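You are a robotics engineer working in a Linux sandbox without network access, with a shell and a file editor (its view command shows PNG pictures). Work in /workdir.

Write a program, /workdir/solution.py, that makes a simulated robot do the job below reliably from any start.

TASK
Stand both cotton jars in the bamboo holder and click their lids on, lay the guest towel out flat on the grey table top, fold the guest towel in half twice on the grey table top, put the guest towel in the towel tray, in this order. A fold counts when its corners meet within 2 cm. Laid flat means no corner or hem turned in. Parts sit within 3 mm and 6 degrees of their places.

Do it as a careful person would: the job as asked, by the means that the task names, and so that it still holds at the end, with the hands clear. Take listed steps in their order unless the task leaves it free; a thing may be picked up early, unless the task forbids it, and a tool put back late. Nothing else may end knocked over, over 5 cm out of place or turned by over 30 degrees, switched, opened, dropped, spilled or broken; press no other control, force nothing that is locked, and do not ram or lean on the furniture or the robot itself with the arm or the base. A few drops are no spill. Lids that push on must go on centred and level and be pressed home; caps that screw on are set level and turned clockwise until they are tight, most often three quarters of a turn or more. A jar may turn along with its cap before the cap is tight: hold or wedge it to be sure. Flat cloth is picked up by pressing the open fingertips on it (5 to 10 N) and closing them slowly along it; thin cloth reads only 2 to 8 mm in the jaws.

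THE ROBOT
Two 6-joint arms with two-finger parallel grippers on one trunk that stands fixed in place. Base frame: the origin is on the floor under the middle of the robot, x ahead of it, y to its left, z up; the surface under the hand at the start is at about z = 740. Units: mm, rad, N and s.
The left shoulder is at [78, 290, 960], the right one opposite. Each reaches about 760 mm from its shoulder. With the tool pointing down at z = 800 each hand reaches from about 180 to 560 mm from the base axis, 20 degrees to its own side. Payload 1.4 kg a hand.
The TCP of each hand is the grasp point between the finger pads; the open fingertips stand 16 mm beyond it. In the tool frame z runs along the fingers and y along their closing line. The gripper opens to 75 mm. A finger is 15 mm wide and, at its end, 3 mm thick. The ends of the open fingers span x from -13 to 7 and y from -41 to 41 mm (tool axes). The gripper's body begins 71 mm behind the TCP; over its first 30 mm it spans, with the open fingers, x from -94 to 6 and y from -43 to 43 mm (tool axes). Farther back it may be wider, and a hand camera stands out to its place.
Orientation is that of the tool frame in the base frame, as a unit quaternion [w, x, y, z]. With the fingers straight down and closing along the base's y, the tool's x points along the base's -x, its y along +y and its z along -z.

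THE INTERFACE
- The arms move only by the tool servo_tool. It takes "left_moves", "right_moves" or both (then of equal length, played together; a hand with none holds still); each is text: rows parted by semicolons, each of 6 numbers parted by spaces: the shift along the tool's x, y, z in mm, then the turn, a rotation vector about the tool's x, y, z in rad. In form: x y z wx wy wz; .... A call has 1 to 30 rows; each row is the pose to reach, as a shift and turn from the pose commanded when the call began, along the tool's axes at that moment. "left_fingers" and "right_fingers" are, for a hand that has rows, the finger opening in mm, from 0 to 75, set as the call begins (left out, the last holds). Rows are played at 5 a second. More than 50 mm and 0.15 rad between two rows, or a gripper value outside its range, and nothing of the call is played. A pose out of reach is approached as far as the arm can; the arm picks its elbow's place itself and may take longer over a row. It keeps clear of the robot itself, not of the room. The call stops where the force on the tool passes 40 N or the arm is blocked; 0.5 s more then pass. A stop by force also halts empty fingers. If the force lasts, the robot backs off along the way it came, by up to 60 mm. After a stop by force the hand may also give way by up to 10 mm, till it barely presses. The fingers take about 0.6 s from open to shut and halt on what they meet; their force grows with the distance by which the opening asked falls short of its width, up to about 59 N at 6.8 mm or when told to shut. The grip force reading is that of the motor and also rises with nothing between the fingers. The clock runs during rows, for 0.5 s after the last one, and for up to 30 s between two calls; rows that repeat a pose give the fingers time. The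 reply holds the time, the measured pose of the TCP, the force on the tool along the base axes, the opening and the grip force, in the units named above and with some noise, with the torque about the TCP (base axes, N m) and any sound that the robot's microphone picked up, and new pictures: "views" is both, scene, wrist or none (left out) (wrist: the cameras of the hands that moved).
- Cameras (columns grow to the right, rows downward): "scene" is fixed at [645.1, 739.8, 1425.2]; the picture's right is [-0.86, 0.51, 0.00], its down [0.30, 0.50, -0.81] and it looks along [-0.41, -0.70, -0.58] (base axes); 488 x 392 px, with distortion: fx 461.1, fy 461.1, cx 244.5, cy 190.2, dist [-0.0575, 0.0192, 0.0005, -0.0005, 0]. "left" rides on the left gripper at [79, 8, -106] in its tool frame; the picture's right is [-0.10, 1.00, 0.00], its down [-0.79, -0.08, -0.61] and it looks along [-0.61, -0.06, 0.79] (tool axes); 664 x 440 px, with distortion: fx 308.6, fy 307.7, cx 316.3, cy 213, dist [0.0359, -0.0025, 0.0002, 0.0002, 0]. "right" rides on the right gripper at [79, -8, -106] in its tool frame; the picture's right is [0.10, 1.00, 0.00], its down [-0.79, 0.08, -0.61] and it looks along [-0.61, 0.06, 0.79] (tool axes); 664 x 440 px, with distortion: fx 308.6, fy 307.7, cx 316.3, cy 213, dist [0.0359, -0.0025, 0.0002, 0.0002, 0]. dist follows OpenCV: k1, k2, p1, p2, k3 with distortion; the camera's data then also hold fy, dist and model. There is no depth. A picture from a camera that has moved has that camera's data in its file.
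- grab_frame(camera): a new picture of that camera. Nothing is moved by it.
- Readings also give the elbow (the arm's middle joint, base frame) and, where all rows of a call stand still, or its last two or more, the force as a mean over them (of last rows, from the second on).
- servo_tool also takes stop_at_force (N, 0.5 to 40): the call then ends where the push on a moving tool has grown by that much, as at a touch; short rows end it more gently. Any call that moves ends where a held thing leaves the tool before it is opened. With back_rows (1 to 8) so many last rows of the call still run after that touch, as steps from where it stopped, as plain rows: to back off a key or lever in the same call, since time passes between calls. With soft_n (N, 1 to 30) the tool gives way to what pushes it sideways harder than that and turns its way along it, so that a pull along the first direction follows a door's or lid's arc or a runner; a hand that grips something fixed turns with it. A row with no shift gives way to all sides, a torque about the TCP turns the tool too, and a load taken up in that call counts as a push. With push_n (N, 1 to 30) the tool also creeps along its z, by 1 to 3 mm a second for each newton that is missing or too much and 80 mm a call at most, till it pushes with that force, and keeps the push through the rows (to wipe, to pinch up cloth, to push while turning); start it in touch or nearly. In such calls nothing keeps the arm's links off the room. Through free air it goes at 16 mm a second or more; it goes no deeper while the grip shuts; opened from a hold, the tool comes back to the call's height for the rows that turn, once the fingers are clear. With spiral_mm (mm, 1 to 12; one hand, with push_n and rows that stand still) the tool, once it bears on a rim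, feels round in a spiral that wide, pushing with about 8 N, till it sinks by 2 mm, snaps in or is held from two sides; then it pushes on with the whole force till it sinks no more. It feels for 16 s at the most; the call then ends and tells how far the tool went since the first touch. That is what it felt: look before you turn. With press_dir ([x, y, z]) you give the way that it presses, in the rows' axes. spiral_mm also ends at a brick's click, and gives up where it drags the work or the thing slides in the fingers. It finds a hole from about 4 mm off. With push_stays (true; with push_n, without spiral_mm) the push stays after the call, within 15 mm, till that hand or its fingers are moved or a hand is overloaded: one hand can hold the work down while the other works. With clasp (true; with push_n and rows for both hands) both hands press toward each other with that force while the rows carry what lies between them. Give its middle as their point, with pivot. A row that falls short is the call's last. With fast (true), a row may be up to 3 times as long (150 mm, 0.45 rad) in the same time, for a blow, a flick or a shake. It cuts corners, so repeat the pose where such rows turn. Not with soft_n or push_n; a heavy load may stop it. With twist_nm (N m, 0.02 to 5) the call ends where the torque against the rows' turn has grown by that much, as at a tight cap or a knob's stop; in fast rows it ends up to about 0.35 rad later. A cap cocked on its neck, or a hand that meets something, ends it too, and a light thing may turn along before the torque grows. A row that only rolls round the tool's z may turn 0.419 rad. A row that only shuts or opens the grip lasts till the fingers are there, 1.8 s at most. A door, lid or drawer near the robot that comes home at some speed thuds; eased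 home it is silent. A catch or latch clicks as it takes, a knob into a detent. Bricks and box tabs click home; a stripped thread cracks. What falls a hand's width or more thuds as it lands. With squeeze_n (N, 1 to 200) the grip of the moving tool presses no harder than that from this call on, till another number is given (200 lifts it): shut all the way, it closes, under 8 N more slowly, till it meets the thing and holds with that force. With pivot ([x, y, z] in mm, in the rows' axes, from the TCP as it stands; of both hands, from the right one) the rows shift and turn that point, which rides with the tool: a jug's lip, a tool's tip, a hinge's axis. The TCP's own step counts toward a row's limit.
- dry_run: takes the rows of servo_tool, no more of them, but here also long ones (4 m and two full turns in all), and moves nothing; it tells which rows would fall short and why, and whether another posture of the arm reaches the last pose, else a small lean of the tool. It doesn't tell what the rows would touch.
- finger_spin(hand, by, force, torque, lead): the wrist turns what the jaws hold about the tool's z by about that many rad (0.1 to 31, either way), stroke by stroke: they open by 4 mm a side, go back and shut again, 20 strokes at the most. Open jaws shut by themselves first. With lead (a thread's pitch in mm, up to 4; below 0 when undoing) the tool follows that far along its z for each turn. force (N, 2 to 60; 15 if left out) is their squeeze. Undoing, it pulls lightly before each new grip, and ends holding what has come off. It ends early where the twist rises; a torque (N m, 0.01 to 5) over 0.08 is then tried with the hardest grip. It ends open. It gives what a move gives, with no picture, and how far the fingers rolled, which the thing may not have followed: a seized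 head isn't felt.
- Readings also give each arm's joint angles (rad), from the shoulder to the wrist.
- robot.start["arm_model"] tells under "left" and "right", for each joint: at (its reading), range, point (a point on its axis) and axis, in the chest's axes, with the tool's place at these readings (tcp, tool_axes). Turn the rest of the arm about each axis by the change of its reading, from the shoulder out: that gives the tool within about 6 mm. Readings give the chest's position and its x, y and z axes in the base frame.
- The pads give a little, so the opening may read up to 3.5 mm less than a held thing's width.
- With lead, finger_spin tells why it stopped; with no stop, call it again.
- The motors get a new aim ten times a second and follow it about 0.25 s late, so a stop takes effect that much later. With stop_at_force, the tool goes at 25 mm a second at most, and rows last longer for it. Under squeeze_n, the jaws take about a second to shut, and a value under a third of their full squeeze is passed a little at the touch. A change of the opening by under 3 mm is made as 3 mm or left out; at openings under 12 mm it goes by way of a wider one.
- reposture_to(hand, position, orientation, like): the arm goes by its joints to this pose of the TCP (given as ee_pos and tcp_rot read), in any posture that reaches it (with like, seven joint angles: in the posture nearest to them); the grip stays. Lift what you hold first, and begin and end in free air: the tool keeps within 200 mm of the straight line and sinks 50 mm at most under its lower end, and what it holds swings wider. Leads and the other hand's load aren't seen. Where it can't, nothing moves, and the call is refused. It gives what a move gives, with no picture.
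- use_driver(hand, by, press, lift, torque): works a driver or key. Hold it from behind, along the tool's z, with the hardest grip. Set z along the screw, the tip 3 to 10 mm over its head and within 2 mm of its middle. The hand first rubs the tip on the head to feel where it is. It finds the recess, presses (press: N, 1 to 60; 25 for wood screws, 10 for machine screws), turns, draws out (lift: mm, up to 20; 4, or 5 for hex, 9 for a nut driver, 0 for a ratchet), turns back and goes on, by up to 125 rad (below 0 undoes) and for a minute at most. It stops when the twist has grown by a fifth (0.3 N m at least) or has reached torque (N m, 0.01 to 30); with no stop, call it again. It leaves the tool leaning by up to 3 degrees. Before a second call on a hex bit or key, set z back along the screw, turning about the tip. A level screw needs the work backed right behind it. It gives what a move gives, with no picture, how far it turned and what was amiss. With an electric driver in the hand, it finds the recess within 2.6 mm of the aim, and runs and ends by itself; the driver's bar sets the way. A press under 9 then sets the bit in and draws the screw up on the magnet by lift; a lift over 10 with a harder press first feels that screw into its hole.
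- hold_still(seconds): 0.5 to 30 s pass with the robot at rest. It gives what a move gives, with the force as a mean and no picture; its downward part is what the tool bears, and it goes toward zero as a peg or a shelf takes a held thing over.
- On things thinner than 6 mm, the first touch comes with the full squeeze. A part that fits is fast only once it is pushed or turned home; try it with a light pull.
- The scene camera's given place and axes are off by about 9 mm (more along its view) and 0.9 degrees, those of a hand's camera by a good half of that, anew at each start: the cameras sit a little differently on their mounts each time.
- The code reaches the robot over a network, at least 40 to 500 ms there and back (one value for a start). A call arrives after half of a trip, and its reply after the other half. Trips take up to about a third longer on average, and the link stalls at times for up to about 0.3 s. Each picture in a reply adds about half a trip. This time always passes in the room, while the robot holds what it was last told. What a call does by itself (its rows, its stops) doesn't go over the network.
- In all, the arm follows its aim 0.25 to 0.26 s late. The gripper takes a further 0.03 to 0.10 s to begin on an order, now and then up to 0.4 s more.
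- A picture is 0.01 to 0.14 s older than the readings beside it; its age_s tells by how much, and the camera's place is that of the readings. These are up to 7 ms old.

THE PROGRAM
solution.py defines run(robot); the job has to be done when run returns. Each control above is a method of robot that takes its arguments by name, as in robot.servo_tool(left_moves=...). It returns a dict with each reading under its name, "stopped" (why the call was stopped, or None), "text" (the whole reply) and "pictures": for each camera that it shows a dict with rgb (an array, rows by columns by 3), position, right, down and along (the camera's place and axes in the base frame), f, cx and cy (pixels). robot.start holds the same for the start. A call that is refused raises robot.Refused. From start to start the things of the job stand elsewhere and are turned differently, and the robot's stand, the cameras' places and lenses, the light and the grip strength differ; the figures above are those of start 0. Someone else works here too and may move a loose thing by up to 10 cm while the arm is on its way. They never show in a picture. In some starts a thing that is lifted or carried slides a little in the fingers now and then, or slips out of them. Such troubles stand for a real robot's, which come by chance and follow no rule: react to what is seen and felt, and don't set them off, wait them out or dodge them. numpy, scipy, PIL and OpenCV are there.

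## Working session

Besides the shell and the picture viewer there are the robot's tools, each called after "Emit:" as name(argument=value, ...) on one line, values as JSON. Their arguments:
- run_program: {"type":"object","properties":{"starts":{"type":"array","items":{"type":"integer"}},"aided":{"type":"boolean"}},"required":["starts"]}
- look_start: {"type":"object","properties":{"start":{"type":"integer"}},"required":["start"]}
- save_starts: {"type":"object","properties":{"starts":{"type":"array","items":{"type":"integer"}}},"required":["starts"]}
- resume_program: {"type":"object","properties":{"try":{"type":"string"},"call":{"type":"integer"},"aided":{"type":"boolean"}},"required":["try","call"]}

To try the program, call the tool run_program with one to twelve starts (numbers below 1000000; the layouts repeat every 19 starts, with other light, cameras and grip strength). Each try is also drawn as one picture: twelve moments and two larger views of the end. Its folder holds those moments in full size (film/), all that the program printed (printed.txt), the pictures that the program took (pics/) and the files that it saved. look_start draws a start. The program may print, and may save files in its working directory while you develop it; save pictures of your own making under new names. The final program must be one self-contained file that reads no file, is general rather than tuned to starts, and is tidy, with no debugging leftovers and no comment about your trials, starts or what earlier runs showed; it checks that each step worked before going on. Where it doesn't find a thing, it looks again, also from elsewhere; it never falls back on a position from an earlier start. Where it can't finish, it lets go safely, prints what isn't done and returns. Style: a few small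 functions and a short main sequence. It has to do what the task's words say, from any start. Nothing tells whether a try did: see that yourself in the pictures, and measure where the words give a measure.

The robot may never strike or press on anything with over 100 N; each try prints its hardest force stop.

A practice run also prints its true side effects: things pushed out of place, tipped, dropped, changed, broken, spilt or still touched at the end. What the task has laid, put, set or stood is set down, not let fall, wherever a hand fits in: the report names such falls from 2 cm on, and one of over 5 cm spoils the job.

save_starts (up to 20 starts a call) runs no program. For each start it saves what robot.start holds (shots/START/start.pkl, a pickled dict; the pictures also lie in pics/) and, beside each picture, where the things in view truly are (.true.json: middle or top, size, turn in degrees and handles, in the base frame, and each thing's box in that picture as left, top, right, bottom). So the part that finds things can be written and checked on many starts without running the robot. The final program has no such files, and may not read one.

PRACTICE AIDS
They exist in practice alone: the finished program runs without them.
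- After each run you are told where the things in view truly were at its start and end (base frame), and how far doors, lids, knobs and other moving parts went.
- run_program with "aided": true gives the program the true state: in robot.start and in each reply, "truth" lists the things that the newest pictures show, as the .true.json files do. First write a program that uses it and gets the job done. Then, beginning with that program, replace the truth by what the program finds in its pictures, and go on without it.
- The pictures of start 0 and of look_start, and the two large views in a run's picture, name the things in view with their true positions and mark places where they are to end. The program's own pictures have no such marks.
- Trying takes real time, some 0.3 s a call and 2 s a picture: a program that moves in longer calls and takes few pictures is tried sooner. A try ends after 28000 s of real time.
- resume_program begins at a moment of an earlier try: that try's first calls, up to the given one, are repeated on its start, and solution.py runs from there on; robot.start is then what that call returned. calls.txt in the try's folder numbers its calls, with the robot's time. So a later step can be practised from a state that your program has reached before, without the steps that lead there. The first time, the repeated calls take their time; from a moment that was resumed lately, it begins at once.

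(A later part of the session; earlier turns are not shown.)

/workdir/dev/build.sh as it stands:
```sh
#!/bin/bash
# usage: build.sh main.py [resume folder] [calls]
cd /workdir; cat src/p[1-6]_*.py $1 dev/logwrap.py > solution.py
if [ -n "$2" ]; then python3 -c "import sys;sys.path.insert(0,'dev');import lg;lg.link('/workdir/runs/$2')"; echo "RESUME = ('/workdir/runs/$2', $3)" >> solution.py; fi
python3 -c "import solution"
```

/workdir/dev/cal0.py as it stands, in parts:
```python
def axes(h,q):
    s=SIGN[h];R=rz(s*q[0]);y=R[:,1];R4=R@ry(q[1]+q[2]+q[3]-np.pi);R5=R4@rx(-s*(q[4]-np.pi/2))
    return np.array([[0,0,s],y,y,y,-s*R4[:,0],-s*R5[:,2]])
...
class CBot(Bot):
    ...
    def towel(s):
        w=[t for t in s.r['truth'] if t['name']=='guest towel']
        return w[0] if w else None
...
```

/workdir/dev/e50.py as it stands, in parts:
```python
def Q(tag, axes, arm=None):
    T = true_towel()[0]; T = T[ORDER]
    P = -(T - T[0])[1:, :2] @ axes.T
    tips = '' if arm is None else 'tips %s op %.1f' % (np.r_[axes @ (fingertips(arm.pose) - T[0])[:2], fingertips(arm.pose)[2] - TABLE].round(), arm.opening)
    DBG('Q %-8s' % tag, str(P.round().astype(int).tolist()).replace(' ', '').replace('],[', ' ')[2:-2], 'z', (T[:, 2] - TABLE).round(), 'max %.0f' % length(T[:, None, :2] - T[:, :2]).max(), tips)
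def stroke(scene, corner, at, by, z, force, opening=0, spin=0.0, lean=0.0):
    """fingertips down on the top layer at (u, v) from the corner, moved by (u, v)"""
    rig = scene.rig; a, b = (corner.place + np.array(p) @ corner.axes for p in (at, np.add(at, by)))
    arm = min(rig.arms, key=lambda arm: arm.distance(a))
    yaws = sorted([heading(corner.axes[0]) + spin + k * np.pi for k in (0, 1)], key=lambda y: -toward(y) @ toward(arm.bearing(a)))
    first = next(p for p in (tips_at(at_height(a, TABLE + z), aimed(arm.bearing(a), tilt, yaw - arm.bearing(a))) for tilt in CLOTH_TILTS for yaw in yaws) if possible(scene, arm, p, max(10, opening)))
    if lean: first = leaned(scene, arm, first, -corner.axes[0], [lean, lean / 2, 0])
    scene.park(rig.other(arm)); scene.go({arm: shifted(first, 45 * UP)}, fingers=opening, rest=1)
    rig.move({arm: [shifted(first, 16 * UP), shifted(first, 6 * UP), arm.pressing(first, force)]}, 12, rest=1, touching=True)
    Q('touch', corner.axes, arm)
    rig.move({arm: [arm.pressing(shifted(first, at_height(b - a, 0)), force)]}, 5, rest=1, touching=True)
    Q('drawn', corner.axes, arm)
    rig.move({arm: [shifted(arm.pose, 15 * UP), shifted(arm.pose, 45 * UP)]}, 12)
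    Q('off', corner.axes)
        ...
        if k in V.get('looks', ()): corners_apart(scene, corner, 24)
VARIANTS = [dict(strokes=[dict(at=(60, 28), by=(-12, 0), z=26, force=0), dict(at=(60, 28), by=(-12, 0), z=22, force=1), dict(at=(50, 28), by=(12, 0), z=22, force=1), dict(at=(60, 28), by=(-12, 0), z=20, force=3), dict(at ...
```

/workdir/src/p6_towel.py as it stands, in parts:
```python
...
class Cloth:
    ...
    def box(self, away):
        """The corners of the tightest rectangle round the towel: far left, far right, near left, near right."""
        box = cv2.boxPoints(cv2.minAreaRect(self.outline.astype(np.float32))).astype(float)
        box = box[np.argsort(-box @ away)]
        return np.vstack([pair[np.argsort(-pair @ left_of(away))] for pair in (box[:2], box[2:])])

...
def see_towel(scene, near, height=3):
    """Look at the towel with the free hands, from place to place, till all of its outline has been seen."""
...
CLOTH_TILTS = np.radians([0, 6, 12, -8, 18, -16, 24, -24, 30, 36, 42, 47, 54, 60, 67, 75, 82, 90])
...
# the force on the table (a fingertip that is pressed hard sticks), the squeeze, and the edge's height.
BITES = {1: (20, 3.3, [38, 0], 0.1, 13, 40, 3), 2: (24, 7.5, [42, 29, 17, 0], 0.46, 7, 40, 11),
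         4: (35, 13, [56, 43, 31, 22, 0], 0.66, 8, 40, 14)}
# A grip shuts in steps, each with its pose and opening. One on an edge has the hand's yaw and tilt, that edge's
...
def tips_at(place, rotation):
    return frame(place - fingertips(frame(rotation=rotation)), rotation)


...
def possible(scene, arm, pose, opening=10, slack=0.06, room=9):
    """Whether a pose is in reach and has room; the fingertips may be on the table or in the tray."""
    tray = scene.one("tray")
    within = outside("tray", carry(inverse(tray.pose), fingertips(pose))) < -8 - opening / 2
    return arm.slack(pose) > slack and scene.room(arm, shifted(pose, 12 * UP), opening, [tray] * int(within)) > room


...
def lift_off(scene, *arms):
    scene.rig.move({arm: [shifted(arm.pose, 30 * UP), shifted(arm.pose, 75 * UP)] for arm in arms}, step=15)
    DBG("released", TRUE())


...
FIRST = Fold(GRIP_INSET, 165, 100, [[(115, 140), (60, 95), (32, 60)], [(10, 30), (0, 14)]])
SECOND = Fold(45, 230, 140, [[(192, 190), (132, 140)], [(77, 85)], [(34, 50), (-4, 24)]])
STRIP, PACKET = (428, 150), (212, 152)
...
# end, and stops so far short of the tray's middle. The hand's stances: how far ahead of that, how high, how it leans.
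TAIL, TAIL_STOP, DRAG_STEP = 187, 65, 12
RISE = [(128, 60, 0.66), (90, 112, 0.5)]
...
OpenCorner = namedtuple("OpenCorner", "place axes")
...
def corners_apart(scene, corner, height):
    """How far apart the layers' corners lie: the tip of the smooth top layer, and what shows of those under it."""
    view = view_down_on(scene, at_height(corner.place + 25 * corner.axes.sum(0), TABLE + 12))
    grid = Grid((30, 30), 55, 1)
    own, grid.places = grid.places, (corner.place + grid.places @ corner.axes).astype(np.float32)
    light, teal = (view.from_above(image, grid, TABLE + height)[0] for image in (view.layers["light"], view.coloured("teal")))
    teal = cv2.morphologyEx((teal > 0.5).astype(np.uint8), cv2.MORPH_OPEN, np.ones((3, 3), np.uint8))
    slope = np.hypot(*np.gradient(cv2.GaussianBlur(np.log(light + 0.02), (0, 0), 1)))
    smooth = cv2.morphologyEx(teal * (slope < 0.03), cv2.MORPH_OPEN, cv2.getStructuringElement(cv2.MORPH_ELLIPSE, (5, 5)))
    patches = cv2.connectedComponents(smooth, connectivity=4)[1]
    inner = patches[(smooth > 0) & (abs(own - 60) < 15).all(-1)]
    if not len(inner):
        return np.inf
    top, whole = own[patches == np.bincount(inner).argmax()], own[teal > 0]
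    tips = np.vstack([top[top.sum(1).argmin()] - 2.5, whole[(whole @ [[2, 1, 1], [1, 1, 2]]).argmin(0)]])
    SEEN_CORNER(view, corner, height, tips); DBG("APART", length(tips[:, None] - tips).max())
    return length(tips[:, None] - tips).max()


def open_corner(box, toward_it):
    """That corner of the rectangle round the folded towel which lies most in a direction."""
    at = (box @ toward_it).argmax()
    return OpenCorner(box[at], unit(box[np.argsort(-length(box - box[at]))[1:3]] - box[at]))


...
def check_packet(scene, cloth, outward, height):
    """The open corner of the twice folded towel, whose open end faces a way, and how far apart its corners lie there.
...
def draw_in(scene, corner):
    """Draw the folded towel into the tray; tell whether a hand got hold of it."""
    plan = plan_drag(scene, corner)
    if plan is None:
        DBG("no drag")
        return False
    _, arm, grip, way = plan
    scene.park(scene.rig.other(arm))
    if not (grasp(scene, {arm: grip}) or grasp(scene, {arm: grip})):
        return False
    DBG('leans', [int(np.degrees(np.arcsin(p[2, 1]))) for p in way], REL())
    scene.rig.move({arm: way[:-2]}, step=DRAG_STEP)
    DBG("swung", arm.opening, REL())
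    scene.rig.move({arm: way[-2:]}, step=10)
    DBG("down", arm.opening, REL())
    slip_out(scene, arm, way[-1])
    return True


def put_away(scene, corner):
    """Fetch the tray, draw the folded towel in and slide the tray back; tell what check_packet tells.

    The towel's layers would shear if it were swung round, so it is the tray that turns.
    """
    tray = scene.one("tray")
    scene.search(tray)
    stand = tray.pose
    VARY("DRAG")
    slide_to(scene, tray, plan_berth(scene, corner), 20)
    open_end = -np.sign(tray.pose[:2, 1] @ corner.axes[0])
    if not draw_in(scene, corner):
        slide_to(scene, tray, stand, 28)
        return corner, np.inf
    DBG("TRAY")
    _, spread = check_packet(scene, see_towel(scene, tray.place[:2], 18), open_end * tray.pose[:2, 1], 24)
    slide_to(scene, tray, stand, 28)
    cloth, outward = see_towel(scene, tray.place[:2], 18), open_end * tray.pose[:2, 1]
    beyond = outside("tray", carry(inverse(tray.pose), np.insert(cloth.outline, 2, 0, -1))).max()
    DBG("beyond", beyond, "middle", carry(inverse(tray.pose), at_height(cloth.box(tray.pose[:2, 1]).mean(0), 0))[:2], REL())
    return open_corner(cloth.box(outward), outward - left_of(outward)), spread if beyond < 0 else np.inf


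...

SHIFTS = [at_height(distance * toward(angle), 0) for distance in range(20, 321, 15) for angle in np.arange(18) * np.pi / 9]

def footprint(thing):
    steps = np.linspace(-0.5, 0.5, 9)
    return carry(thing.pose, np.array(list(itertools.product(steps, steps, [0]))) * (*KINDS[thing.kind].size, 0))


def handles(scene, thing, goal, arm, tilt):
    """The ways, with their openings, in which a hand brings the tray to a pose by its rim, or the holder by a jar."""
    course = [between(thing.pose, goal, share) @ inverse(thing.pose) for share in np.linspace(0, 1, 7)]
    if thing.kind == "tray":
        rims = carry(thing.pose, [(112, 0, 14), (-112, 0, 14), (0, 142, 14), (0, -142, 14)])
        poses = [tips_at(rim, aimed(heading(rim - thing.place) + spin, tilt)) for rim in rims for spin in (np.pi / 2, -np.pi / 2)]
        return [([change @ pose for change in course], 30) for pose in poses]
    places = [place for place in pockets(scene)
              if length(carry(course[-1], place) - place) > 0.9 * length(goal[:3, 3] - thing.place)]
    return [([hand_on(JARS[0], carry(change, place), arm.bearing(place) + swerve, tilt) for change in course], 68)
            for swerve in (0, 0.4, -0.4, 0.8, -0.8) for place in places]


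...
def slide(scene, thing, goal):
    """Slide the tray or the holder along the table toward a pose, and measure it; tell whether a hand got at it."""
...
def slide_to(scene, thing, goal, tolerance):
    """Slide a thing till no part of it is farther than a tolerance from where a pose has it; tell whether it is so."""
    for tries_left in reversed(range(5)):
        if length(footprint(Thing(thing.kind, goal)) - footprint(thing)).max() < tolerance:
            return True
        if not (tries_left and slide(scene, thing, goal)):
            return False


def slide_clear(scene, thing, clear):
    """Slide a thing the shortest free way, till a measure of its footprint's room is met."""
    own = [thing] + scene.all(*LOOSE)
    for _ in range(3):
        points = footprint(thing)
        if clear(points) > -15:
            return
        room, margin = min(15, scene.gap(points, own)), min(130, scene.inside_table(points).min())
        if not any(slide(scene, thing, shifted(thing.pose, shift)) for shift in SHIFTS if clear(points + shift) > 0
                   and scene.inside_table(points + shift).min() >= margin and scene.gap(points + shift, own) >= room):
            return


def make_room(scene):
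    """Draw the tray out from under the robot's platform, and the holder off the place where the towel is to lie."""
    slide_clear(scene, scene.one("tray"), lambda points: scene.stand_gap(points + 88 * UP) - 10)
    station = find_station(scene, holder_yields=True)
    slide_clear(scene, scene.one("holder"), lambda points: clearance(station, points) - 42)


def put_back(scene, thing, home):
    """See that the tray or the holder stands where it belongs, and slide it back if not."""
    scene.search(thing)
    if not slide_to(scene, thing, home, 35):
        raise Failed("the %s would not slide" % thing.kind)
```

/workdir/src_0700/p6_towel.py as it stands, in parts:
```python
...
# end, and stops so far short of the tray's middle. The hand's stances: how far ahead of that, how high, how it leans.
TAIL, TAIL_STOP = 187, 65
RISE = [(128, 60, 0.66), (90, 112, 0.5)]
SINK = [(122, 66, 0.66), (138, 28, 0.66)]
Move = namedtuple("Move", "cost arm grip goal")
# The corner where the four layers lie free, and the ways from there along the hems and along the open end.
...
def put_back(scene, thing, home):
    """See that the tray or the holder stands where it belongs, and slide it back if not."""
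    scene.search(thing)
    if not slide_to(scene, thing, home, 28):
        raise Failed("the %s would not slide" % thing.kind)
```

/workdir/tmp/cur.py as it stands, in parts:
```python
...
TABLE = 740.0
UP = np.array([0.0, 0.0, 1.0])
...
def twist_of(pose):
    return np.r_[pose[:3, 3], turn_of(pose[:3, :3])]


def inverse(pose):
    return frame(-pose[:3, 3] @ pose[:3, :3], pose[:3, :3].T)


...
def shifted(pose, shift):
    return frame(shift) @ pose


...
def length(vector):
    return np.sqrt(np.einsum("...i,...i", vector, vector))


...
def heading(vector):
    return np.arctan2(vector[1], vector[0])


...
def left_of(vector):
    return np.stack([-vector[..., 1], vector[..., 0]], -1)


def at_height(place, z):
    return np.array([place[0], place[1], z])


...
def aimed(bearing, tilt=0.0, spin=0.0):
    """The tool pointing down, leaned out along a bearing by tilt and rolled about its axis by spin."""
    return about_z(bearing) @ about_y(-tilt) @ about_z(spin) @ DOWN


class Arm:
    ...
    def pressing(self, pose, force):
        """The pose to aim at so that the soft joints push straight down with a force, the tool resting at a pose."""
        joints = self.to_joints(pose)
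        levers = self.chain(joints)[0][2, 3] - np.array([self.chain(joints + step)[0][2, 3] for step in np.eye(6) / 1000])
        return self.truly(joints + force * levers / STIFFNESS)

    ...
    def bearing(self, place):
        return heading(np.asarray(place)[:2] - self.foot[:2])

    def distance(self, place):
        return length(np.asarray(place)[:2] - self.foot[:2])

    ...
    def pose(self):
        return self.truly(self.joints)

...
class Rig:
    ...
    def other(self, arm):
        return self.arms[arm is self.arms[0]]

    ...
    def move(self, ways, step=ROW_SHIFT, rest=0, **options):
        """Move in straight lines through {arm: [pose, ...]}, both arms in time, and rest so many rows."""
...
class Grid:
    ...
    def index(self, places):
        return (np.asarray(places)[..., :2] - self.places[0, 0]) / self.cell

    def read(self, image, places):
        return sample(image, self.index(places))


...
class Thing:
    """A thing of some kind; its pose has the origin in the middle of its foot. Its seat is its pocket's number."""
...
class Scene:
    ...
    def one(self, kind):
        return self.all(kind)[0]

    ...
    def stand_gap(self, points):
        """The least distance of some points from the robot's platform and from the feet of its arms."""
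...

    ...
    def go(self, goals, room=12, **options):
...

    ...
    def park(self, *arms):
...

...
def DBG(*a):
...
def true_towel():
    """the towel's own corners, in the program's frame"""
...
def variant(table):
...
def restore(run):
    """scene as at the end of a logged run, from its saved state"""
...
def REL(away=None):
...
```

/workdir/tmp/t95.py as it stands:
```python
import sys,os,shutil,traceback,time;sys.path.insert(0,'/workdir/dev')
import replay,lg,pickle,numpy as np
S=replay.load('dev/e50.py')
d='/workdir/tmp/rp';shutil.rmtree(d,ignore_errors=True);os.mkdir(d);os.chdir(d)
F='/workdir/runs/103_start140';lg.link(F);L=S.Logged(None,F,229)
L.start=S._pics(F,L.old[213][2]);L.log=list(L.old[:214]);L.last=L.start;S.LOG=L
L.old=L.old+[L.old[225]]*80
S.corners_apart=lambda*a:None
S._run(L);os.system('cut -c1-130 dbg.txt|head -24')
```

Emit:
resume_program(try="103_start140", call=213, aided=true)

```text
start 140: the program ran to its end; ended at 653 s after 44 calls; force stops 0; side effects: gt tray was pushed out of place; picture: runs/104_start140/film.png
truly, at the start (base frame, mm): bamboo holder middle [596.0, 190.0, 750.0], turned 65.0 degrees; cotton bud jar middle [530.0, 389.0, 775.0], turned -25.0 degrees; cotton pad jar middle [336.0, 105.0, 775.0], turned 154.0 degrees; bamboo lid middle [249.0, 41.0, 754.0], turned -154.0 degrees; bamboo lid middle [331.0, 231.0, 754.0], turned 178.0 degrees; guest towel middle [413.0, -127.0, 757.0], its own corners [[357.0, -146.0, 743.0], [448.0, -235.0, 743.0], [534.0, 9.0, 743.0], [287.0, -106.0, 770.0]], 36% lying open; grey table top top [538.0, -100.0, 740.0], turned -90.0 degrees; tray top [388.0, -475.0, 746.0], turned -90.0 degrees; towel tray middle [388.0, -475.0, 752.0], turned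 -90.0 degrees
truly, at the end (base frame, mm): bamboo holder middle [659.0, 195.0, 750.0], turned 97.0 degrees; cotton bud jar middle [665.0, 153.0, 783.0], turned -51.0 degrees; cotton pad jar middle [654.0, 238.0, 783.0], turned -147.0 degrees; bamboo lid middle [665.0, 153.0, 826.0], turned -86.0 degrees; bamboo lid middle [654.0, 238.0, 826.0], turned -109.0 degrees; guest towel middle [402.0, -294.0, 758.0], its own corners [[459.0, -187.0, 749.0], [451.0, -185.0, 755.0], [451.0, -185.0, 764.0], [459.0, -198.0, 772.0]], 26% lying open; grey table top top [538.0, -100.0, 740.0], turned -90.0 degrees; tray top [405.0, -319.0, 746.0], turned -3.0 degrees; towel tray middle [405.0, -319.0, 752.0], turned -3.0 degrees
variant 0 {'strokes': [{'at': (60, 28), 'by': (-12, 0), 'z': 26, 'force': 0}, {'at': (60, 28), 'by': (-12, 0), 'z': 22, 'force': 1}, {'at': (50, 28), 'by': (12, 0), 'z': 22, 'force': 1}, {'at': (60, 28), 'by': (-12, 0), 'z': 20, 'force': 3}, {'at': (50, 28), 'by': (12, 0), 'z': 20, 'force': 3}, {'at': (100, 30), 'by': (-15, 0), 'z': 22, 'force': 1}], 'looks': (1,)}
calls 45 clock 653.0 real 178
```

```bash
cd /workdir; d=$(ls -dt runs/1*_start140 | head -1); echo $d; grep "Q \|STROKE\|lifted\|JAM\|APART" $d/dbg.txt | cut -c1-130
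```

```text
runs/104_start140
[0] Q before   7,-9 10,-5 -9,-3 z [ 3. 10. 16. 27.] max 19 
[9] lifted right tilt 13 rest 2 op 7.8 [[473,106,743],[465,113,750],[467,116,757],[471,96,767]] 0.25 r[403,-67,769]
[15] Q dragged  3,-8 6,-8 -12,-2 z [ 9. 16. 24. 33.] max 19 
[15] STROKE {'at': (60, 28), 'by': (-12, 0), 'z': 26, 'force': 0}
[18] Q touch    3,-8 6,-8 -14,-2 z [ 9. 16. 24. 34.] max 21 tips [52. 20. 25.] op 0.0
[19] Q drawn    2,-8 6,-9 -14,-1 z [ 9. 16. 24. 33.] max 22 tips [50. 18. 25.] op 0.0
[20] Q off      2,-8 5,-8 -12,-1 z [ 9. 16. 24. 32.] max 19 
[20] STROKE {'at': (60, 28), 'by': (-12, 0), 'z': 22, 'force': 1}
[22] Q touch    2,-8 5,-8 -14,-1 z [ 9. 16. 24. 33.] max 21 tips [61. 17. 24.] op 0.0
[23] Q drawn    2,-8 3,-9 -13,-1 z [ 9. 16. 24. 33.] max 18 tips [59. 16. 24.] op 0.0
[24] Q off      2,-8 3,-9 -12,-1 z [ 9. 16. 24. 32.] max 17 
[27] APART 18.124569
[27] STROKE {'at': (50, 28), 'by': (12, 0), 'z': 22, 'force': 1}
[30] Q touch    2,-8 3,-9 -14,0 z [ 9. 16. 24. 32.] max 20 tips [57. 14. 23.] op 0.0
[31] Q drawn    2,-8 4,-8 -15,-1 z [ 9. 16. 25. 33.] max 21 tips [58. 16. 22.] op 0.0
[32] Q off      2,-8 5,-8 -12,-1 z [ 9. 16. 24. 33.] max 19 
[32] STROKE {'at': (60, 28), 'by': (-12, 0), 'z': 20, 'force': 3}
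[34] Q touch    2,-8 4,-8 -16,-1 z [ 9. 16. 25. 34.] max 22 tips [60. 18. 21.] op 0.0
[35] Q drawn    2,-8 5,-8 -14,0 z [ 9. 16. 24. 34.] max 21 tips [58. 17. 22.] op 0.0
[36] Q off      2,-8 5,-8 -12,-1 z [ 9. 16. 24. 33.] max 19 
[36] STROKE {'at': (50, 28), 'by': (12, 0), 'z': 20, 'force': 3}
[38] Q touch    2,-8 5,-9 -15,0 z [ 9. 16. 24. 33.] max 22 tips [57. 16. 22.] op 0.0
[39] Q drawn    2,-8 3,-8 -17,0 z [ 9. 16. 25. 34.] max 22 tips [59. 16. 21.] op 0.0
[40] Q off      2,-8 4,-9 -13,-2 z [ 9. 16. 24. 33.] max 19 
[40] STROKE {'at': (100, 30), 'by': (-15, 0), 'z': 22, 'force': 1}
[42] Q touch    2,-8 4,-9 -13,-2 z [ 9. 16. 24. 33.] max 19 tips [101.  20.  23.] op 0.0
[43] Q drawn    2,-8 2,-8 -11,0 z [ 9. 16. 24. 32.] max 15 tips [97. 15. 22.] op 0.0
[44] Q off      2,-8 2,-8 -11,0 z [ 9. 15. 24. 32.] max 15 
```

```bash
cd /workdir; python3 - <<'E'
s=open('dev/e50.py').read()
s=s.replace('''    rig.move({arm: [arm.pressing(shifted(first, at_height(b - a, 0)), force)]}, 5, rest=1, touching=True)
    Q('drawn', corner.axes, arm)
''','''    for share in (0.5, 0.75, 1):
        rig.move({arm: [arm.pressing(shifted(first, at_height(share * (b - a), 0)), force)]}, 6, rest=0, touching=True)
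        Q('drawn', corner.axes, arm)
''')
s=s[:s.index('VARIANTS =')]+'''VARIANTS = [dict(strokes=[dict(at=(90, 30), by=(-36, 0), z=26, force=0), dict(at=(60, 30), by=(36, 0), z=26, force=0), dict(at=(70, 30), by=(-36, 0), z=23, force=1)]),
  dict(bite=(29, 13, [50, 39, 29, 20, 0], 0.66, 8, 59, 14), strokes=[dict(at=(110, 45), by=(-36, 0), z=23, force=1, opening=40), dict(at=(70, 45), by=(36, 0), z=23, force=1, opening=40), dict(at=(80, 30), by=(-36, 0), z=26, force=0, lean=0.6)])]
'''
open('dev/e50.py','w').write(s)
E
rm -rf tmp/queue; mkdir tmp/queue; bash dev/build.sh dev/e50.py
```

```text
(no output)
```

Emit:
resume_program(try="103_start140", call=213, aided=true)

```text
start 140: the program ran to its end; ended at 616 s after 34 calls; force stops 0; side effects: gt tray was pushed out of place; picture: runs/105_start140/film.png
truly, at the start (base frame, mm): bamboo holder middle [596.0, 190.0, 750.0], turned 65.0 degrees; cotton bud jar middle [530.0, 389.0, 775.0], turned -25.0 degrees; cotton pad jar middle [336.0, 105.0, 775.0], turned 154.0 degrees; bamboo lid middle [249.0, 41.0, 754.0], turned -154.0 degrees; bamboo lid middle [331.0, 231.0, 754.0], turned 178.0 degrees; guest towel middle [413.0, -127.0, 757.0], its own corners [[357.0, -146.0, 743.0], [448.0, -235.0, 743.0], [534.0, 9.0, 743.0], [287.0, -106.0, 770.0]], 36% lying open; grey table top top [538.0, -100.0, 740.0], turned -90.0 degrees; tray top [388.0, -475.0, 746.0], turned -90.0 degrees; towel tray middle [388.0, -475.0, 752.0], turned -90.0 degrees
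truly, at the end (base frame, mm): bamboo holder middle [659.0, 195.0, 750.0], turned 97.0 degrees; cotton bud jar middle [665.0, 153.0, 783.0], turned -51.0 degrees; cotton pad jar middle [654.0, 238.0, 783.0], turned -147.0 degrees; bamboo lid middle [665.0, 153.0, 826.0], turned -86.0 degrees; bamboo lid middle [654.0, 238.0, 826.0], turned -109.0 degrees; guest towel middle [401.0, -287.0, 758.0], its own corners [[462.0, -186.0, 749.0], [454.0, -185.0, 756.0], [454.0, -185.0, 764.0], [458.0, -191.0, 780.0]], 26% lying open; grey table top top [538.0, -100.0, 740.0], turned -90.0 degrees; tray top [405.0, -319.0, 746.0], turned -3.0 degrees; towel tray middle [405.0, -319.0, 752.0], turned -3.0 degrees
variant 0 {'strokes': [{'at': (90, 30), 'by': (-36, 0), 'z': 26, 'force': 0}, {'at': (60, 30), 'by': (36, 0), 'z': 26, 'force': 0}, {'at': (70, 30), 'by': (-36, 0), 'z': 23, 'force': 1}]}
calls 35 clock 616.0 real 178
```

Emit:
resume_program(try="103_start140", call=213, aided=true)

```text
start 140: the program ran to its end; ended at 620 s after 36 calls; force stops 0; side effects: gt tray was pushed out of place; picture: runs/106_start140/film.png
truly, at the start (base frame, mm): bamboo holder middle [596.0, 190.0, 750.0], turned 65.0 degrees; cotton bud jar middle [530.0, 389.0, 775.0], turned -25.0 degrees; cotton pad jar middle [336.0, 105.0, 775.0], turned 154.0 degrees; bamboo lid middle [249.0, 41.0, 754.0], turned -154.0 degrees; bamboo lid middle [331.0, 231.0, 754.0], turned 178.0 degrees; guest towel middle [413.0, -127.0, 757.0], its own corners [[357.0, -146.0, 743.0], [448.0, -235.0, 743.0], [534.0, 9.0, 743.0], [287.0, -106.0, 770.0]], 36% lying open; grey table top top [538.0, -100.0, 740.0], turned -90.0 degrees; tray top [388.0, -475.0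, 746.0], turned -90.0 degrees; towel tray middle [388.0, -475.0, 752.0], turned -90.0 degrees
truly, at the end (base frame, mm): bamboo holder middle [659.0, 195.0, 750.0], turned 97.0 degrees; cotton bud jar middle [665.0, 153.0, 783.0], turned -51.0 degrees; cotton pad jar middle [654.0, 238.0, 783.0], turned -147.0 degrees; bamboo lid middle [665.0, 153.0, 826.0], turned -86.0 degrees; bamboo lid middle [654.0, 238.0, 826.0], turned -109.0 degrees; guest towel middle [401.0, -296.0, 758.0], its own corners [[460.0, -186.0, 749.0], [450.0, -185.0, 756.0], [448.0, -185.0, 763.0], [469.0, -208.0, 770.0]], 27% lying open; grey table top top [538.0, -100.0, 740.0], turned -90.0 degrees; tray top [405.0, -319.0, 746.0], turned -3.0 degrees; towel tray middle [405.0, -319.0, 752.0], turned -3.0 degrees
variant 1 {'bite': (29, 13, [50, 39, 29, 20, 0], 0.66, 8, 59, 14), 'strokes': [{'at': (110, 45), 'by': (-36, 0), 'z': 23, 'force': 1, 'opening': 40}, {'at': (70, 45), 'by': (36, 0), 'z': 23, 'force': 1, 'opening': 40}, {'at': (80, 30), 'by': (-36, 0), 'z': 26, 'force': 0, 'lean': 0.6}]}
calls 37 clock 619.7 real 128
```

```bash
cd /workdir; for d in $(ls -dt runs/1*_start140 | head -2 | tac); do echo $d; grep "Q \|STROKE\|lifted\|JAM\|APART" $d/dbg.txt | cut -c1-100; done
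```

```text
runs/105_start140
[0] Q before   7,-9 10,-5 -9,-3 z [ 3. 10. 16. 27.] max 19 
[9] lifted right tilt 13 rest 1 op 7.8 [[475,106,743],[466,112,750],[468,115,757],[472,95,767]] 0.25
[15] Q dragged  2,-7 6,-8 -12,-1 z [ 9. 16. 24. 33.] max 19 
[15] STROKE {'at': (90, 30), 'by': (-36, 0), 'z': 26, 'force': 0}
[18] Q touch    2,-7 6,-8 -13,-2 z [ 9. 16. 24. 33.] max 20 tips [82. 20. 25.] op 0.0
[19] Q drawn    2,-8 4,-8 -12,0 z [ 9. 15. 24. 33.] max 18 tips [81. 13. 23.] op 0.0
[20] Q drawn    1,-8 1,-8 -9,-2 z [ 9. 15. 24. 33.] max 12 tips [77. 13. 23.] op 0.0
[21] Q drawn    1,-7 1,-7 -5,-6 z [ 9. 15. 24. 49.] max 8 tips [68. 13. 24.] op 0.0
[22] Q off      1,-8 1,-8 -5,-8 z [ 9. 15. 24. 50.] max 9 
[22] STROKE {'at': (60, 30), 'by': (36, 0), 'z': 26, 'force': 0}
[24] Q touch    1,-8 1,-8 -6,-8 z [ 9. 15. 24. 50.] max 10 tips [72. 14. 27.] op 0.0
[25] Q drawn    1,-8 2,-8 -13,-1 z [ 9. 16. 23. 36.] max 17 tips [86. 15. 24.] op 0.0
[26] Q drawn    2,-8 3,-8 -13,-2 z [ 9. 16. 23. 36.] max 17 tips [86. 19. 25.] op 0.0
[27] Q drawn    2,-8 3,-8 -13,-3 z [ 9. 16. 23. 36.] max 17 tips [85. 22. 25.] op 0.0
[28] Q off      2,-8 3,-8 -12,-1 z [ 9. 16. 23. 35.] max 17 
[28] STROKE {'at': (70, 30), 'by': (-36, 0), 'z': 23, 'force': 1}
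[30] Q touch    2,-8 3,-8 -13,-2 z [ 9. 16. 24. 34.] max 17 tips [60. 21. 24.] op 0.0
[31] Q drawn    2,-8 3,-8 -12,1 z [ 9. 16. 23. 33.] max 17 tips [58. 17. 24.] op 0.0
[32] Q drawn    1,-8 1,-8 -12,1 z [ 9. 16. 23. 33.] max 16 tips [58. 16. 24.] op 0.0
[33] Q drawn    1,-8 1,-8 -7,-2 z [ 9. 16. 24. 40.] max 10 tips [49. 17. 24.] op 0.0
[34] Q off      1,-8 1,-8 -5,-4 z [ 9. 16. 24. 40.] max 8 
runs/106_start140
[0] Q before   7,-9 10,-5 -9,-3 z [ 3. 10. 16. 27.] max 19 
[7] JAM 3 stopped in row 2 (right hand): the held thing left the tool; the comma
[10] lifted right tilt 15 rest 2 op 7.4 [[476,103,743],[467,110,750],[469,112,757],[473,92,766]] 0.2
[17] Q dragged  4,-9 7,-11 -24,4 z [ 9. 16. 24. 31.] max 34 
[17] STROKE {'at': (110, 45), 'by': (-36, 0), 'z': 23, 'force': 1, 'opening': 40}
[20] Q touch    4,-9 6,-11 -26,4 z [ 9. 16. 24. 31.] max 35 tips [104.  33.  23.] op 39.6
[21] Q drawn    4,-10 7,-11 -24,5 z [ 9. 16. 24. 30.] max 35 tips [99. 32. 22.] op 39.6
[22] Q drawn    2,-10 3,-12 -22,4 z [ 9. 16. 24. 30.] max 30 tips [96. 32. 22.] op 39.6
[23] Q drawn    1,-10 1,-12 -19,2 z [ 9. 15. 23. 43.] max 24 tips [89. 31. 22.] op 39.6
[24] Q off      1,-10 1,-12 -20,2 z [ 9. 15. 23. 45.] max 25 
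[24] STROKE {'at': (70, 45), 'by': (36, 0), 'z': 23, 'force': 1, 'opening': 40}
[26] Q touch    1,-10 1,-12 -19,3 z [ 9. 15. 23. 43.] max 25 tips [82. 32. 24.] op 40.0
[27] Q drawn    1,-10 1,-12 -27,5 z [ 9. 16. 23. 32.] max 33 tips [95. 32. 23.] op 39.6
[28] Q drawn    2,-10 2,-12 -27,6 z [ 9. 16. 23. 32.] max 34 tips [95. 32. 22.] op 39.6
[29] Q drawn    2,-10 2,-12 -26,5 z [ 9. 16. 23. 32.] max 33 tips [95. 32. 23.] op 39.6
[30] Q off      2,-10 3,-12 -25,5 z [ 9. 16. 23. 31.] max 33 
[30] STROKE {'at': (80, 30), 'by': (-36, 0), 'z': 26, 'force': 0, 'lean': 0.6}
[32] Q touch    2,-11 2,-12 -24,5 z [ 9. 16. 24. 27.] max 31 tips [71. 19. 28.] op 0.0
[33] Q drawn    1,-10 1,-11 -25,9 z [ 9. 16. 23. 26.] max 33 tips [70. 16. 27.] op 0.0
[34] Q drawn    1,-10 1,-12 -21,10 z [ 9. 16. 23. 26.] max 31 tips [66. 14. 28.] op 0.0
[35] Q drawn    1,-10 1,-12 -20,9 z [ 9. 16. 23. 27.] max 30 tips [58. 13. 29.] op 0.0
[36] Q off      1,-10 1,-12 -22,9 z [ 9. 16. 23. 30.] max 31 
```

```bash
cd /workdir; python3 - <<'E'
s=open('dev/e50.py').read()
s=s[:s.index('def stroke')]+'''def finger_on(scene, place, along):
    arm = min(scene.rig.arms, key=lambda arm: arm.distance(place)); bearing = arm.bearing(place)
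    spin = (heading(along) - bearing + np.pi / 2) % np.pi - np.pi / 2
    return arm, next(p for p in (tips_at(place, aimed(bearing, tilt, spin)) for tilt in CLOTH_TILTS) if possible(scene, arm, p))
def stroke(scene, corner, floor, at=(90, 30), z=20, travel=11, pat=(22, 20), pz=21, side=0.0):
    rig = scene.rig
    arm, first = finger_on(scene, at_height(corner.place + np.array(at) @ corner.axes, TABLE + floor + z), corner.axes[0])
    scene.park(rig.other(arm)); scene.go({arm: shifted(first, 45 * UP)}, fingers=0, rest=1)
    rig.move({arm: [shifted(first, up * UP) for up in (16, 6, 0)]}, 12, rest=1, touching=True)
    Q('touch', corner.axes, arm); begun = arm.place; way = at_height(np.array([-1, side]) @ corner.axes, 0)
    for reach in range(15, 55, 7):
        rig.move({arm: [shifted(first, reach * way)]}, 8, touching=True)
        if (arm.place - begun) @ way > travel: break
    Q('drawn%d' % reach, corner.axes, arm)
    rig.move({arm: [shifted(arm.pose, 15 * UP), shifted(arm.pose, 45 * UP)]}, 12)
    Q('off', corner.axes)
    if pat:
        last = tips_at(at_height(corner.place + np.array(pat) @ corner.axes, TABLE + floor + pz), first[:3, :3])
        rig.move({arm: [shifted(last, up * UP) for up in (45, 16, 6, 0)]}, 12, rest=1, touching=True)
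        Q('pat', corner.axes, arm)
        rig.move({arm: [shifted(arm.pose, 15 * UP), shifted(arm.pose, 45 * UP)]}, 12)
        Q('off', corner.axes)
def true_corner(axes):
    T = true_towel()[0][:, :2] @ axes.T
    return OpenCorner((T.min(0) - 5) @ axes, axes)
def run(robot):
    global ORDER, DRAG_STEP
    rig, scene = restore('st140'); V = variant(VARIANTS); tray = scene.one('tray')
    corner = OpenCorner(np.array([487.7, 118.0]), np.array([[-0.019, -1.0], [-1.0, 0.019]])); ORDER = np.argsort(true_towel()[0][:, 2])
    BITES[4] = V.get('bite', (35, 13, [56, 43, 31, 22, 0], 0.66, 8, 59, 14)); DRAG_STEP = V.get('step', 22); floor = 0
    Q('before', corner.axes)
    for s in V['do']:
        if s == 'drag':
            draw_in(scene, corner); floor = 6
            corner = true_corner(np.array([[0.071, -0.997], [-0.997, -0.071]])); Q('dragged', corner.axes)
        elif s == 'look': corners_apart(scene, corner, 18 + floor)
        else: DBG('STROKE', s); stroke(scene, corner, floor, **s)
VARIANTS = [dict(do=[{}, 'look', 'drag', {}, 'look', {}, 'look']),
  dict(bite=(44, 13, [64, 50, 37, 25, 0], 0.66, 8, 59, 14), do=['drag', dict(z=24), dict(z=24, at=(60, 30)), 'look'])]
'''
open('dev/e50.py','w').write(s)
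s=open('src/p6_towel.py').read()
s=s.replace('DBG("APART", length(tips[:, None] - tips).max())','DBG("APART", length(tips[:, None] - tips).max(), tips.round().astype(int).tolist())')
open('src/p6_towel.py','w').write(s)
E
rm -rf tmp/queue; mkdir tmp/queue; bash dev/build.sh dev/e50.py;  python3 tmp/t95.py 2>&1 | tail -5 | cut -c1-150; rm -rf tmp/queue; mkdir tmp/queue
```

```text
                                                                    ~~~~~~~~~^^^^^^^^
  File "/workdir/tmp/cur.py", line 345, in views
    return [View(arm, self.reply["pictures"][arm.name], self.other(arm).body()) for arm in arms]
                      ~~~~~~~~~~~~~~~~~~~~~~^^^^^^^^^^
KeyError: 'right'
```

Emit:
resume_program(try="103_start140", call=213, aided=true)

```text
start 140: the program ran to its end; ended at 629 s after 39 calls; force stops 0; side effects: gt tray was pushed out of place; picture: runs/107_start140/film.png
truly, at the start (base frame, mm): bamboo holder middle [596.0, 190.0, 750.0], turned 65.0 degrees; cotton bud jar middle [530.0, 389.0, 775.0], turned -25.0 degrees; cotton pad jar middle [336.0, 105.0, 775.0], turned 154.0 degrees; bamboo lid middle [249.0, 41.0, 754.0], turned -154.0 degrees; bamboo lid middle [331.0, 231.0, 754.0], turned 178.0 degrees; guest towel middle [413.0, -127.0, 757.0], its own corners [[357.0, -146.0, 743.0], [448.0, -235.0, 743.0], [534.0, 9.0, 743.0], [287.0, -106.0, 770.0]], 36% lying open; grey table top top [538.0, -100.0, 740.0], turned -90.0 degrees; tray top [388.0, -475.0, 746.0], turned -90.0 degrees; towel tray middle [388.0, -475.0, 752.0], turned -90.0 degrees
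truly, at the end (base frame, mm): bamboo holder middle [659.0, 195.0, 750.0], turned 97.0 degrees; cotton bud jar middle [665.0, 153.0, 783.0], turned -51.0 degrees; cotton pad jar middle [654.0, 238.0, 783.0], turned -147.0 degrees; bamboo lid middle [665.0, 153.0, 826.0], turned -86.0 degrees; bamboo lid middle [654.0, 238.0, 826.0], turned -109.0 degrees; guest towel middle [394.0, -297.0, 758.0], its own corners [[444.0, -185.0, 749.0], [436.0, -184.0, 756.0], [434.0, -182.0, 768.0], [443.0, -193.0, 772.0]], 26% lying open; grey table top top [538.0, -100.0, 740.0], turned -90.0 degrees; tray top [405.0, -319.0, 746.0], turned -3.0 degrees; towel tray middle [405.0, -319.0, 752.0], turned -3.0 degrees
variant 0 {'do': [{}, 'look', 'drag', {}, 'look', {}, 'look']}
calls 40 clock 629.0 real 122
```

Emit:
resume_program(try="103_start140", call=213, aided=true)

```text
start 140: the program ran to its end; ended at 616 s after 29 calls; force stops 0; side effects: gt tray was pushed out of place; picture: runs/108_start140/film.png
truly, at the start (base frame, mm): bamboo holder middle [596.0, 190.0, 750.0], turned 65.0 degrees; cotton bud jar middle [530.0, 389.0, 775.0], turned -25.0 degrees; cotton pad jar middle [336.0, 105.0, 775.0], turned 154.0 degrees; bamboo lid middle [249.0, 41.0, 754.0], turned -154.0 degrees; bamboo lid middle [331.0, 231.0, 754.0], turned 178.0 degrees; guest towel middle [413.0, -127.0, 757.0], its own corners [[357.0, -146.0, 743.0], [448.0, -235.0, 743.0], [534.0, 9.0, 743.0], [287.0, -106.0, 770.0]], 36% lying open; grey table top top [538.0, -100.0, 740.0], turned -90.0 degrees; tray top [388.0, -475.0, 746.0], turned -90.0 degrees; towel tray middle [388.0, -475.0, 752.0], turned -90.0 degrees
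truly, at the end (base frame, mm): bamboo holder middle [659.0, 195.0, 750.0], turned 97.0 degrees; cotton bud jar middle [665.0, 153.0, 783.0], turned -51.0 degrees; cotton pad jar middle [654.0, 238.0, 783.0], turned -147.0 degrees; bamboo lid middle [665.0, 153.0, 826.0], turned -86.0 degrees; bamboo lid middle [654.0, 238.0, 826.0], turned -109.0 degrees; guest towel middle [391.0, -315.0, 758.0], its own corners [[453.0, -205.0, 749.0], [444.0, -206.0, 756.0], [443.0, -202.0, 763.0], [452.0, -223.0, 772.0]], 26% lying open; grey table top top [538.0, -100.0, 740.0], turned -90.0 degrees; tray top [405.0, -319.0, 746.0], turned -3.0 degrees; towel tray middle [405.0, -319.0, 752.0], turned -3.0 degrees
variant 1 {'bite': (44, 13, [64, 50, 37, 25, 0], 0.66, 8, 59, 14), 'do': ['drag', {'z': 24}, {'z': 24, 'at': (60, 30)}, 'look']}
calls 30 clock 615.8 real 92
```

```bash
cd /workdir; for d in $(ls -dt runs/1*_start140 | head -2 | tac); do echo $d; grep "Q \|STROKE\|lifted\|JAM\|APART" $d/dbg.txt | cut -c1-100; done
```

```text
runs/107_start140
[0] Q before   7,-9 10,-5 -9,-3 z [ 3. 10. 16. 27.] max 19 
[0] STROKE {}
[3] Q touch    7,-9 10,-5 -9,-3 z [ 3. 10. 16. 27.] max 19 tips [78. 23. 22.] op 0.0
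[4] Q drawn15  6,-10 10,-6 -10,-1 z [ 3. 10. 17. 26.] max 21 tips [79. 15. 20.] op 0.0
[5] Q off      6,-9 10,-5 -9,0 z [ 3. 10. 17. 26.] max 20 
[6] Q pat      6,-9 10,-5 -8,0 z [ 3. 10. 17. 22.] max 19 tips [26.  3. 24.] op 0.0
[7] Q off      6,-9 10,-5 -9,0 z [ 3. 10. 17. 26.] max 20 
[9] APART 21.505814 [[6, 18], [-14, 24], [-14, 24], [-14, 24]]
[19] lifted right tilt 13 rest 2 op 7.8 [[470,118,743],[461,124,750],[464,128,757],[469,109,767]] 0.
[23] Q dragged  2,-8 6,-9 -11,-2 z [ 9. 16. 25. 33.] max 18 
[23] STROKE {}
[25] Q touch    2,-8 6,-9 -11,-2 z [ 9. 16. 25. 33.] max 18 tips [79. 24. 28.] op 0.0
[26] Q drawn15  2,-9 6,-10 -10,-2 z [ 9. 16. 25. 33.] max 17 tips [78. 18. 26.] op 0.0
[27] Q off      2,-8 6,-9 -10,-1 z [ 9. 16. 25. 32.] max 17 
[28] Q pat      2,-8 6,-9 -9,-1 z [ 9. 14. 20. 26.] max 17 tips [24.  8. 29.] op 0.0
[29] Q off      2,-8 6,-9 -10,-1 z [ 9. 16. 25. 32.] max 17 
[31] APART 16.324827 [[8, 12], [-6, 19], [1, 12], [3, 11]]
[31] STROKE {}
[33] Q touch    2,-8 6,-9 -10,-1 z [ 9. 16. 25. 32.] max 17 tips [92. 16. 27.] op 0.0
[34] Q drawn15  2,-8 4,-10 -9,-2 z [ 9. 16. 28. 32.] max 15 tips [88. 11. 25.] op 0.0
[35] Q off      1,-8 4,-10 -9,-2 z [ 9. 16. 28. 32.] max 15 
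[36] Q pat      2,-8 4,-9 -8,-1 z [ 9. 16. 28. 29.] max 14 tips [33.  2. 28.] op 0.0
[37] Q off      2,-8 4,-10 -8,-2 z [ 9. 16. 28. 32.] max 14 
[39] APART 15.116217 [[0, 18], [-13, 27], [-7, 19], [-3, 17]]
runs/108_start140
[0] Q before   7,-9 10,-5 -9,-3 z [ 3. 10. 16. 27.] max 19 
[7] JAM 3 stopped in row 2 (right hand): the held thing left the tool; the comma
[10] lifted right tilt 12 rest 1 op 8.5 [[463,117,743],[454,123,750],[456,126,757],[462,106,766]] 0.
[14] Q dragged  0,-9 4,-10 -18,-2 z [ 9. 16. 23. 32.] max 23 
[14] STROKE {'z': 24}
[16] Q touch    0,-9 4,-10 -18,-2 z [ 9. 16. 23. 32.] max 23 tips [81. 26. 32.] op 0.0
[17] Q drawn15  0,-9 4,-10 -18,-2 z [ 9. 16. 23. 33.] max 23 tips [65. 27. 30.] op 0.0
[18] Q off      0,-9 4,-10 -18,-2 z [ 9. 16. 23. 32.] max 23 
[19] Q pat      0,-9 4,-10 -17,-1 z [ 9. 15. 22. 25.] max 22 tips [14. 16. 29.] op 0.0
[20] Q off      0,-9 4,-10 -18,-2 z [ 9. 16. 23. 32.] max 23 
[20] STROKE {'z': 24, 'at': (60, 30)}
[22] Q touch    0,-9 4,-10 -18,-2 z [ 9. 16. 23. 32.] max 23 tips [51. 24. 31.] op 0.0
[23] Q drawn15  0,-9 4,-10 -17,-2 z [ 9. 16. 23. 31.] max 22 tips [36. 26. 31.] op 0.0
[24] Q off      0,-9 4,-10 -18,-2 z [ 9. 16. 23. 32.] max 23 
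[25] Q pat      0,-9 4,-10 -17,-1 z [ 9. 15. 22. 24.] max 22 tips [13. 14. 29.] op 0.0
[26] Q off      0,-9 4,-10 -18,-2 z [ 9. 16. 23. 32.] max 23 
[29] APART 16.507574 [[30, 6], [13, 5], [14, 4], [14, 4]]
```

```bash
cd /workdir; python3 - <<'E'
p='src/p6_towel.py';s=open(p).read()
def rep(a,b,n=1):
    global s
    assert s.count(a)==n,(a,s.count(a));s=s.replace(a,b)
rep('''2: (24, 7.5, [42, 29, 17, 0], 0.46, 7, 40, 11),
         4: (35, 13, [56, 43, 31, 22, 0], 0.66, 8, 40, 14)}''','''2: (26, 7.5, [44, 31, 18, 0], 0.46, 7, 22, 11),
         4: (35, 13, [56, 43, 31, 22, 0], 0.66, 8, 59, 14)}''')
rep('[(34, 50), (-4, 24)]','[(29, 55), (-4, 24)]')
rep('TAIL, TAIL_STOP, DRAG_STEP = 187, 65, 12','TAIL, TAIL_STOP = 187, 65')
rep('step=DRAG_STEP','step=22')
rep('[(112, 0, 14), (-112, 0, 14), (0, 142, 14), (0, -142, 14)]','[(112, 0, 14), (-112, 0, 14)]')
rep('''def put_away(scene, corner):''','''def square_up(scene, outward):
    """Slide the towel by a fingertip till its open end bears on the tray's wall, which pushes the layers level."""
    rig, tray = scene.rig, scene.one("tray")
    corner = open_corner(see_towel(scene, tray.place[:2], 18).box(outward), outward - left_of(outward))
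    place = at_height(corner.place + [90, 32] @ corner.axes, TABLE + 23)
    travel = SQUARING - (corner.place - tray.place[:2]) @ outward
    DBG("square", travel, REL())
    for arm in sorted(rig.arms, key=lambda arm: arm.distance(place)):
        spin = (heading(outward) - arm.bearing(place) + np.pi / 2) % np.pi - np.pi / 2
        for tilt in CLOTH_TILTS[:12]:
            first = tips_at(place, aimed(arm.bearing(place), tilt, spin))
            last = shifted(first, at_height(travel * outward, 0))
            if possible(scene, arm, first) and possible(scene, arm, last):
                scene.park(rig.other(arm))
                scene.go({arm: shifted(first, 45 * UP)}, room=40, fingers=0, rest=1)
                rig.move({arm: [shifted(first, up * UP) for up in (16, 6, 0)]}, 12, rest=1, touching=True)
                rig.move({arm: [last]}, 6, rest=1, touching=True)
                return lift_off(scene, arm)


def put_away(scene, corner):''')
rep('''    _, spread = check_packet(scene, see_towel(scene, tray.place[:2], 18), open_end * tray.pose[:2, 1], 24)
''','''    square_up(scene, open_end * tray.pose[:2, 1])
    _, spread = check_packet(scene, see_towel(scene, tray.place[:2], 18), open_end * tray.pose[:2, 1], 24)
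''')
rep('TAIL, TAIL_STOP = 187, 65\n','TAIL, TAIL_STOP = 187, 65\n# Its open end is then pushed so far from the tray\'s middle, which is a little beyond the wall.\nSQUARING = 155\n')
rep('''    slide_clear(scene, scene.one("tray"), lambda points: scene.stand_gap(points + 88 * UP) - 10)
''','''    slide_clear(scene, scene.one("tray"),
                lambda points: min(scene.stand_gap(points + 88 * UP) - 10, TRAY_SIDE - points[:, 1].max()))
''')
rep('''SHIFTS = [''','''# The towel is folded best before the robot's middle, so the tray has to keep to the right of this.
TRAY_SIDE = -240
SHIFTS = [''')
rep('''    if not slide_to(scene, thing, home, 35):
        raise''','''    slide_to(scene, thing, home, 28)
    off = twist_of(inverse(home) @ thing.pose)
    if length(off[:2]) > 45 or abs(off[5]) > 0.48:
        raise''')
rep('''    for tries_left in reversed(range(5)):
        if length(footprint(Thing(thing.kind, goal)) - footprint(thing)).max() < tolerance:
            return True
        if not (tries_left and slide(scene, thing, goal)):
            return False
''','''    for _ in range(3):
        if length(footprint(Thing(thing.kind, goal)) - footprint(thing)).max() < tolerance or not slide(scene, thing, goal):
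            return
''')
rep('from where a pose has it; tell whether it is so."""','from where a pose has it."""')
rep('"""Draw the tray out from under the robot\'s platform, and the holder off the place where the towel is to lie."""','"""Draw the tray aside and out from under the robot\'s platform, and the holder off the place for the towel."""')
open(p,'w').write(s)
E
grep -n '"tray"' src/p3_vision.py | head; sed -i 's/^    if len(sys.argv)>1: S.BITES.*$//' tmp/t53.py; timeout 550 python3 tmp/t53.py 2>&1 | sed 's/slide tray \[[^]]*\]/T/g; s/\[37, .*\] T/T/' | cut -c1-190
```

```text
151:    "tray": Kind((230, 290), 25, ("walnut", 12, 10, (-50, -6), (14, 34)),
0 f2 right tilt 0 berth 0 325 [ 399. -444.] T right 0 lift 0 T right 0 None 0.7s
1 T right 0 f2 right tilt 6 berth -52 325 [ 207.3 -546.8] T right 0 lift 0 T right 0 None T right 0 1.0s
2 f2 right tilt 0 berth 0 325 [ 399. -444.] T right 0 lift 0 T right 0 None 0.6s
3 T right 0 f2 right tilt 6 berth -52 325 [ 207.3 -546.8] T right 0 lift 0 T right 0 None T right 0 1.0s
4 f2 right tilt 0 berth 0 325 [ 399. -504.] T right 10 lift 0 T right 10 None 0.8s
5 T right 0 f2 right tilt 12 berth 0 325 [ 399. -339.] T right 0 lift 0 T right 0 None T right 0 0.9s
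6 T right 0 f2 right tilt 6 berth 0 325 [ 399. -309.] T right 0 lift 0 T right 0 None T right 0 0.8s
7 f2 right tilt 12 berth 0 325 [ 384. -369.] T right 0 lift 0 T right 0 None 0.9s
8 T right 0 f2 right tilt 6 berth -52 325 [ 207.3 -546.8] T right 0 lift 0 T right 0 None T right 0 1.1s
9 f2 right tilt 12 berth 0 325 [ 414. -399.] T right 0 lift 0 T right 0 None 0.6s
10 f2 right tilt 12 berth 0 325 [ 414. -354.] T right 0 lift 0 T right 0 None 0.7s
11 f2 right tilt 12 berth 0 325 [ 414. -354.] T right 0 lift 0 T right 0 None 0.8s
12 T right 0 f2 right tilt 12 berth 0 325 [ 414. -339.] T right 0 lift 0 T right 0 None T right 0 0.8s
13 f2 right tilt 0 berth 0 325 [ 399. -444.] T right 0 lift 0 T right 0 None 0.7s
14 f2 right tilt 0 berth 0 325 [ 399. -444.] T right 0 lift 0 T right 0 None 0.6s
15 f2 right tilt 12 berth 10 325 [ 457.2 -363.7] T right 0 lift 0 T right 0 None 1.0s
16 f2 right tilt 12 berth 10 325 [ 457.2 -363.7] T right 0 lift 0 T right 0 None 1.0s
17 f2 right tilt 12 berth 0 325 [ 399. -324.] T right 0 lift 0 T right 0 None 0.8s
18 T right 0 f2 right tilt 6 berth 0 325 [ 399. -309.] T right 0 lift 0 T right 0 None T right 0 0.8s
```

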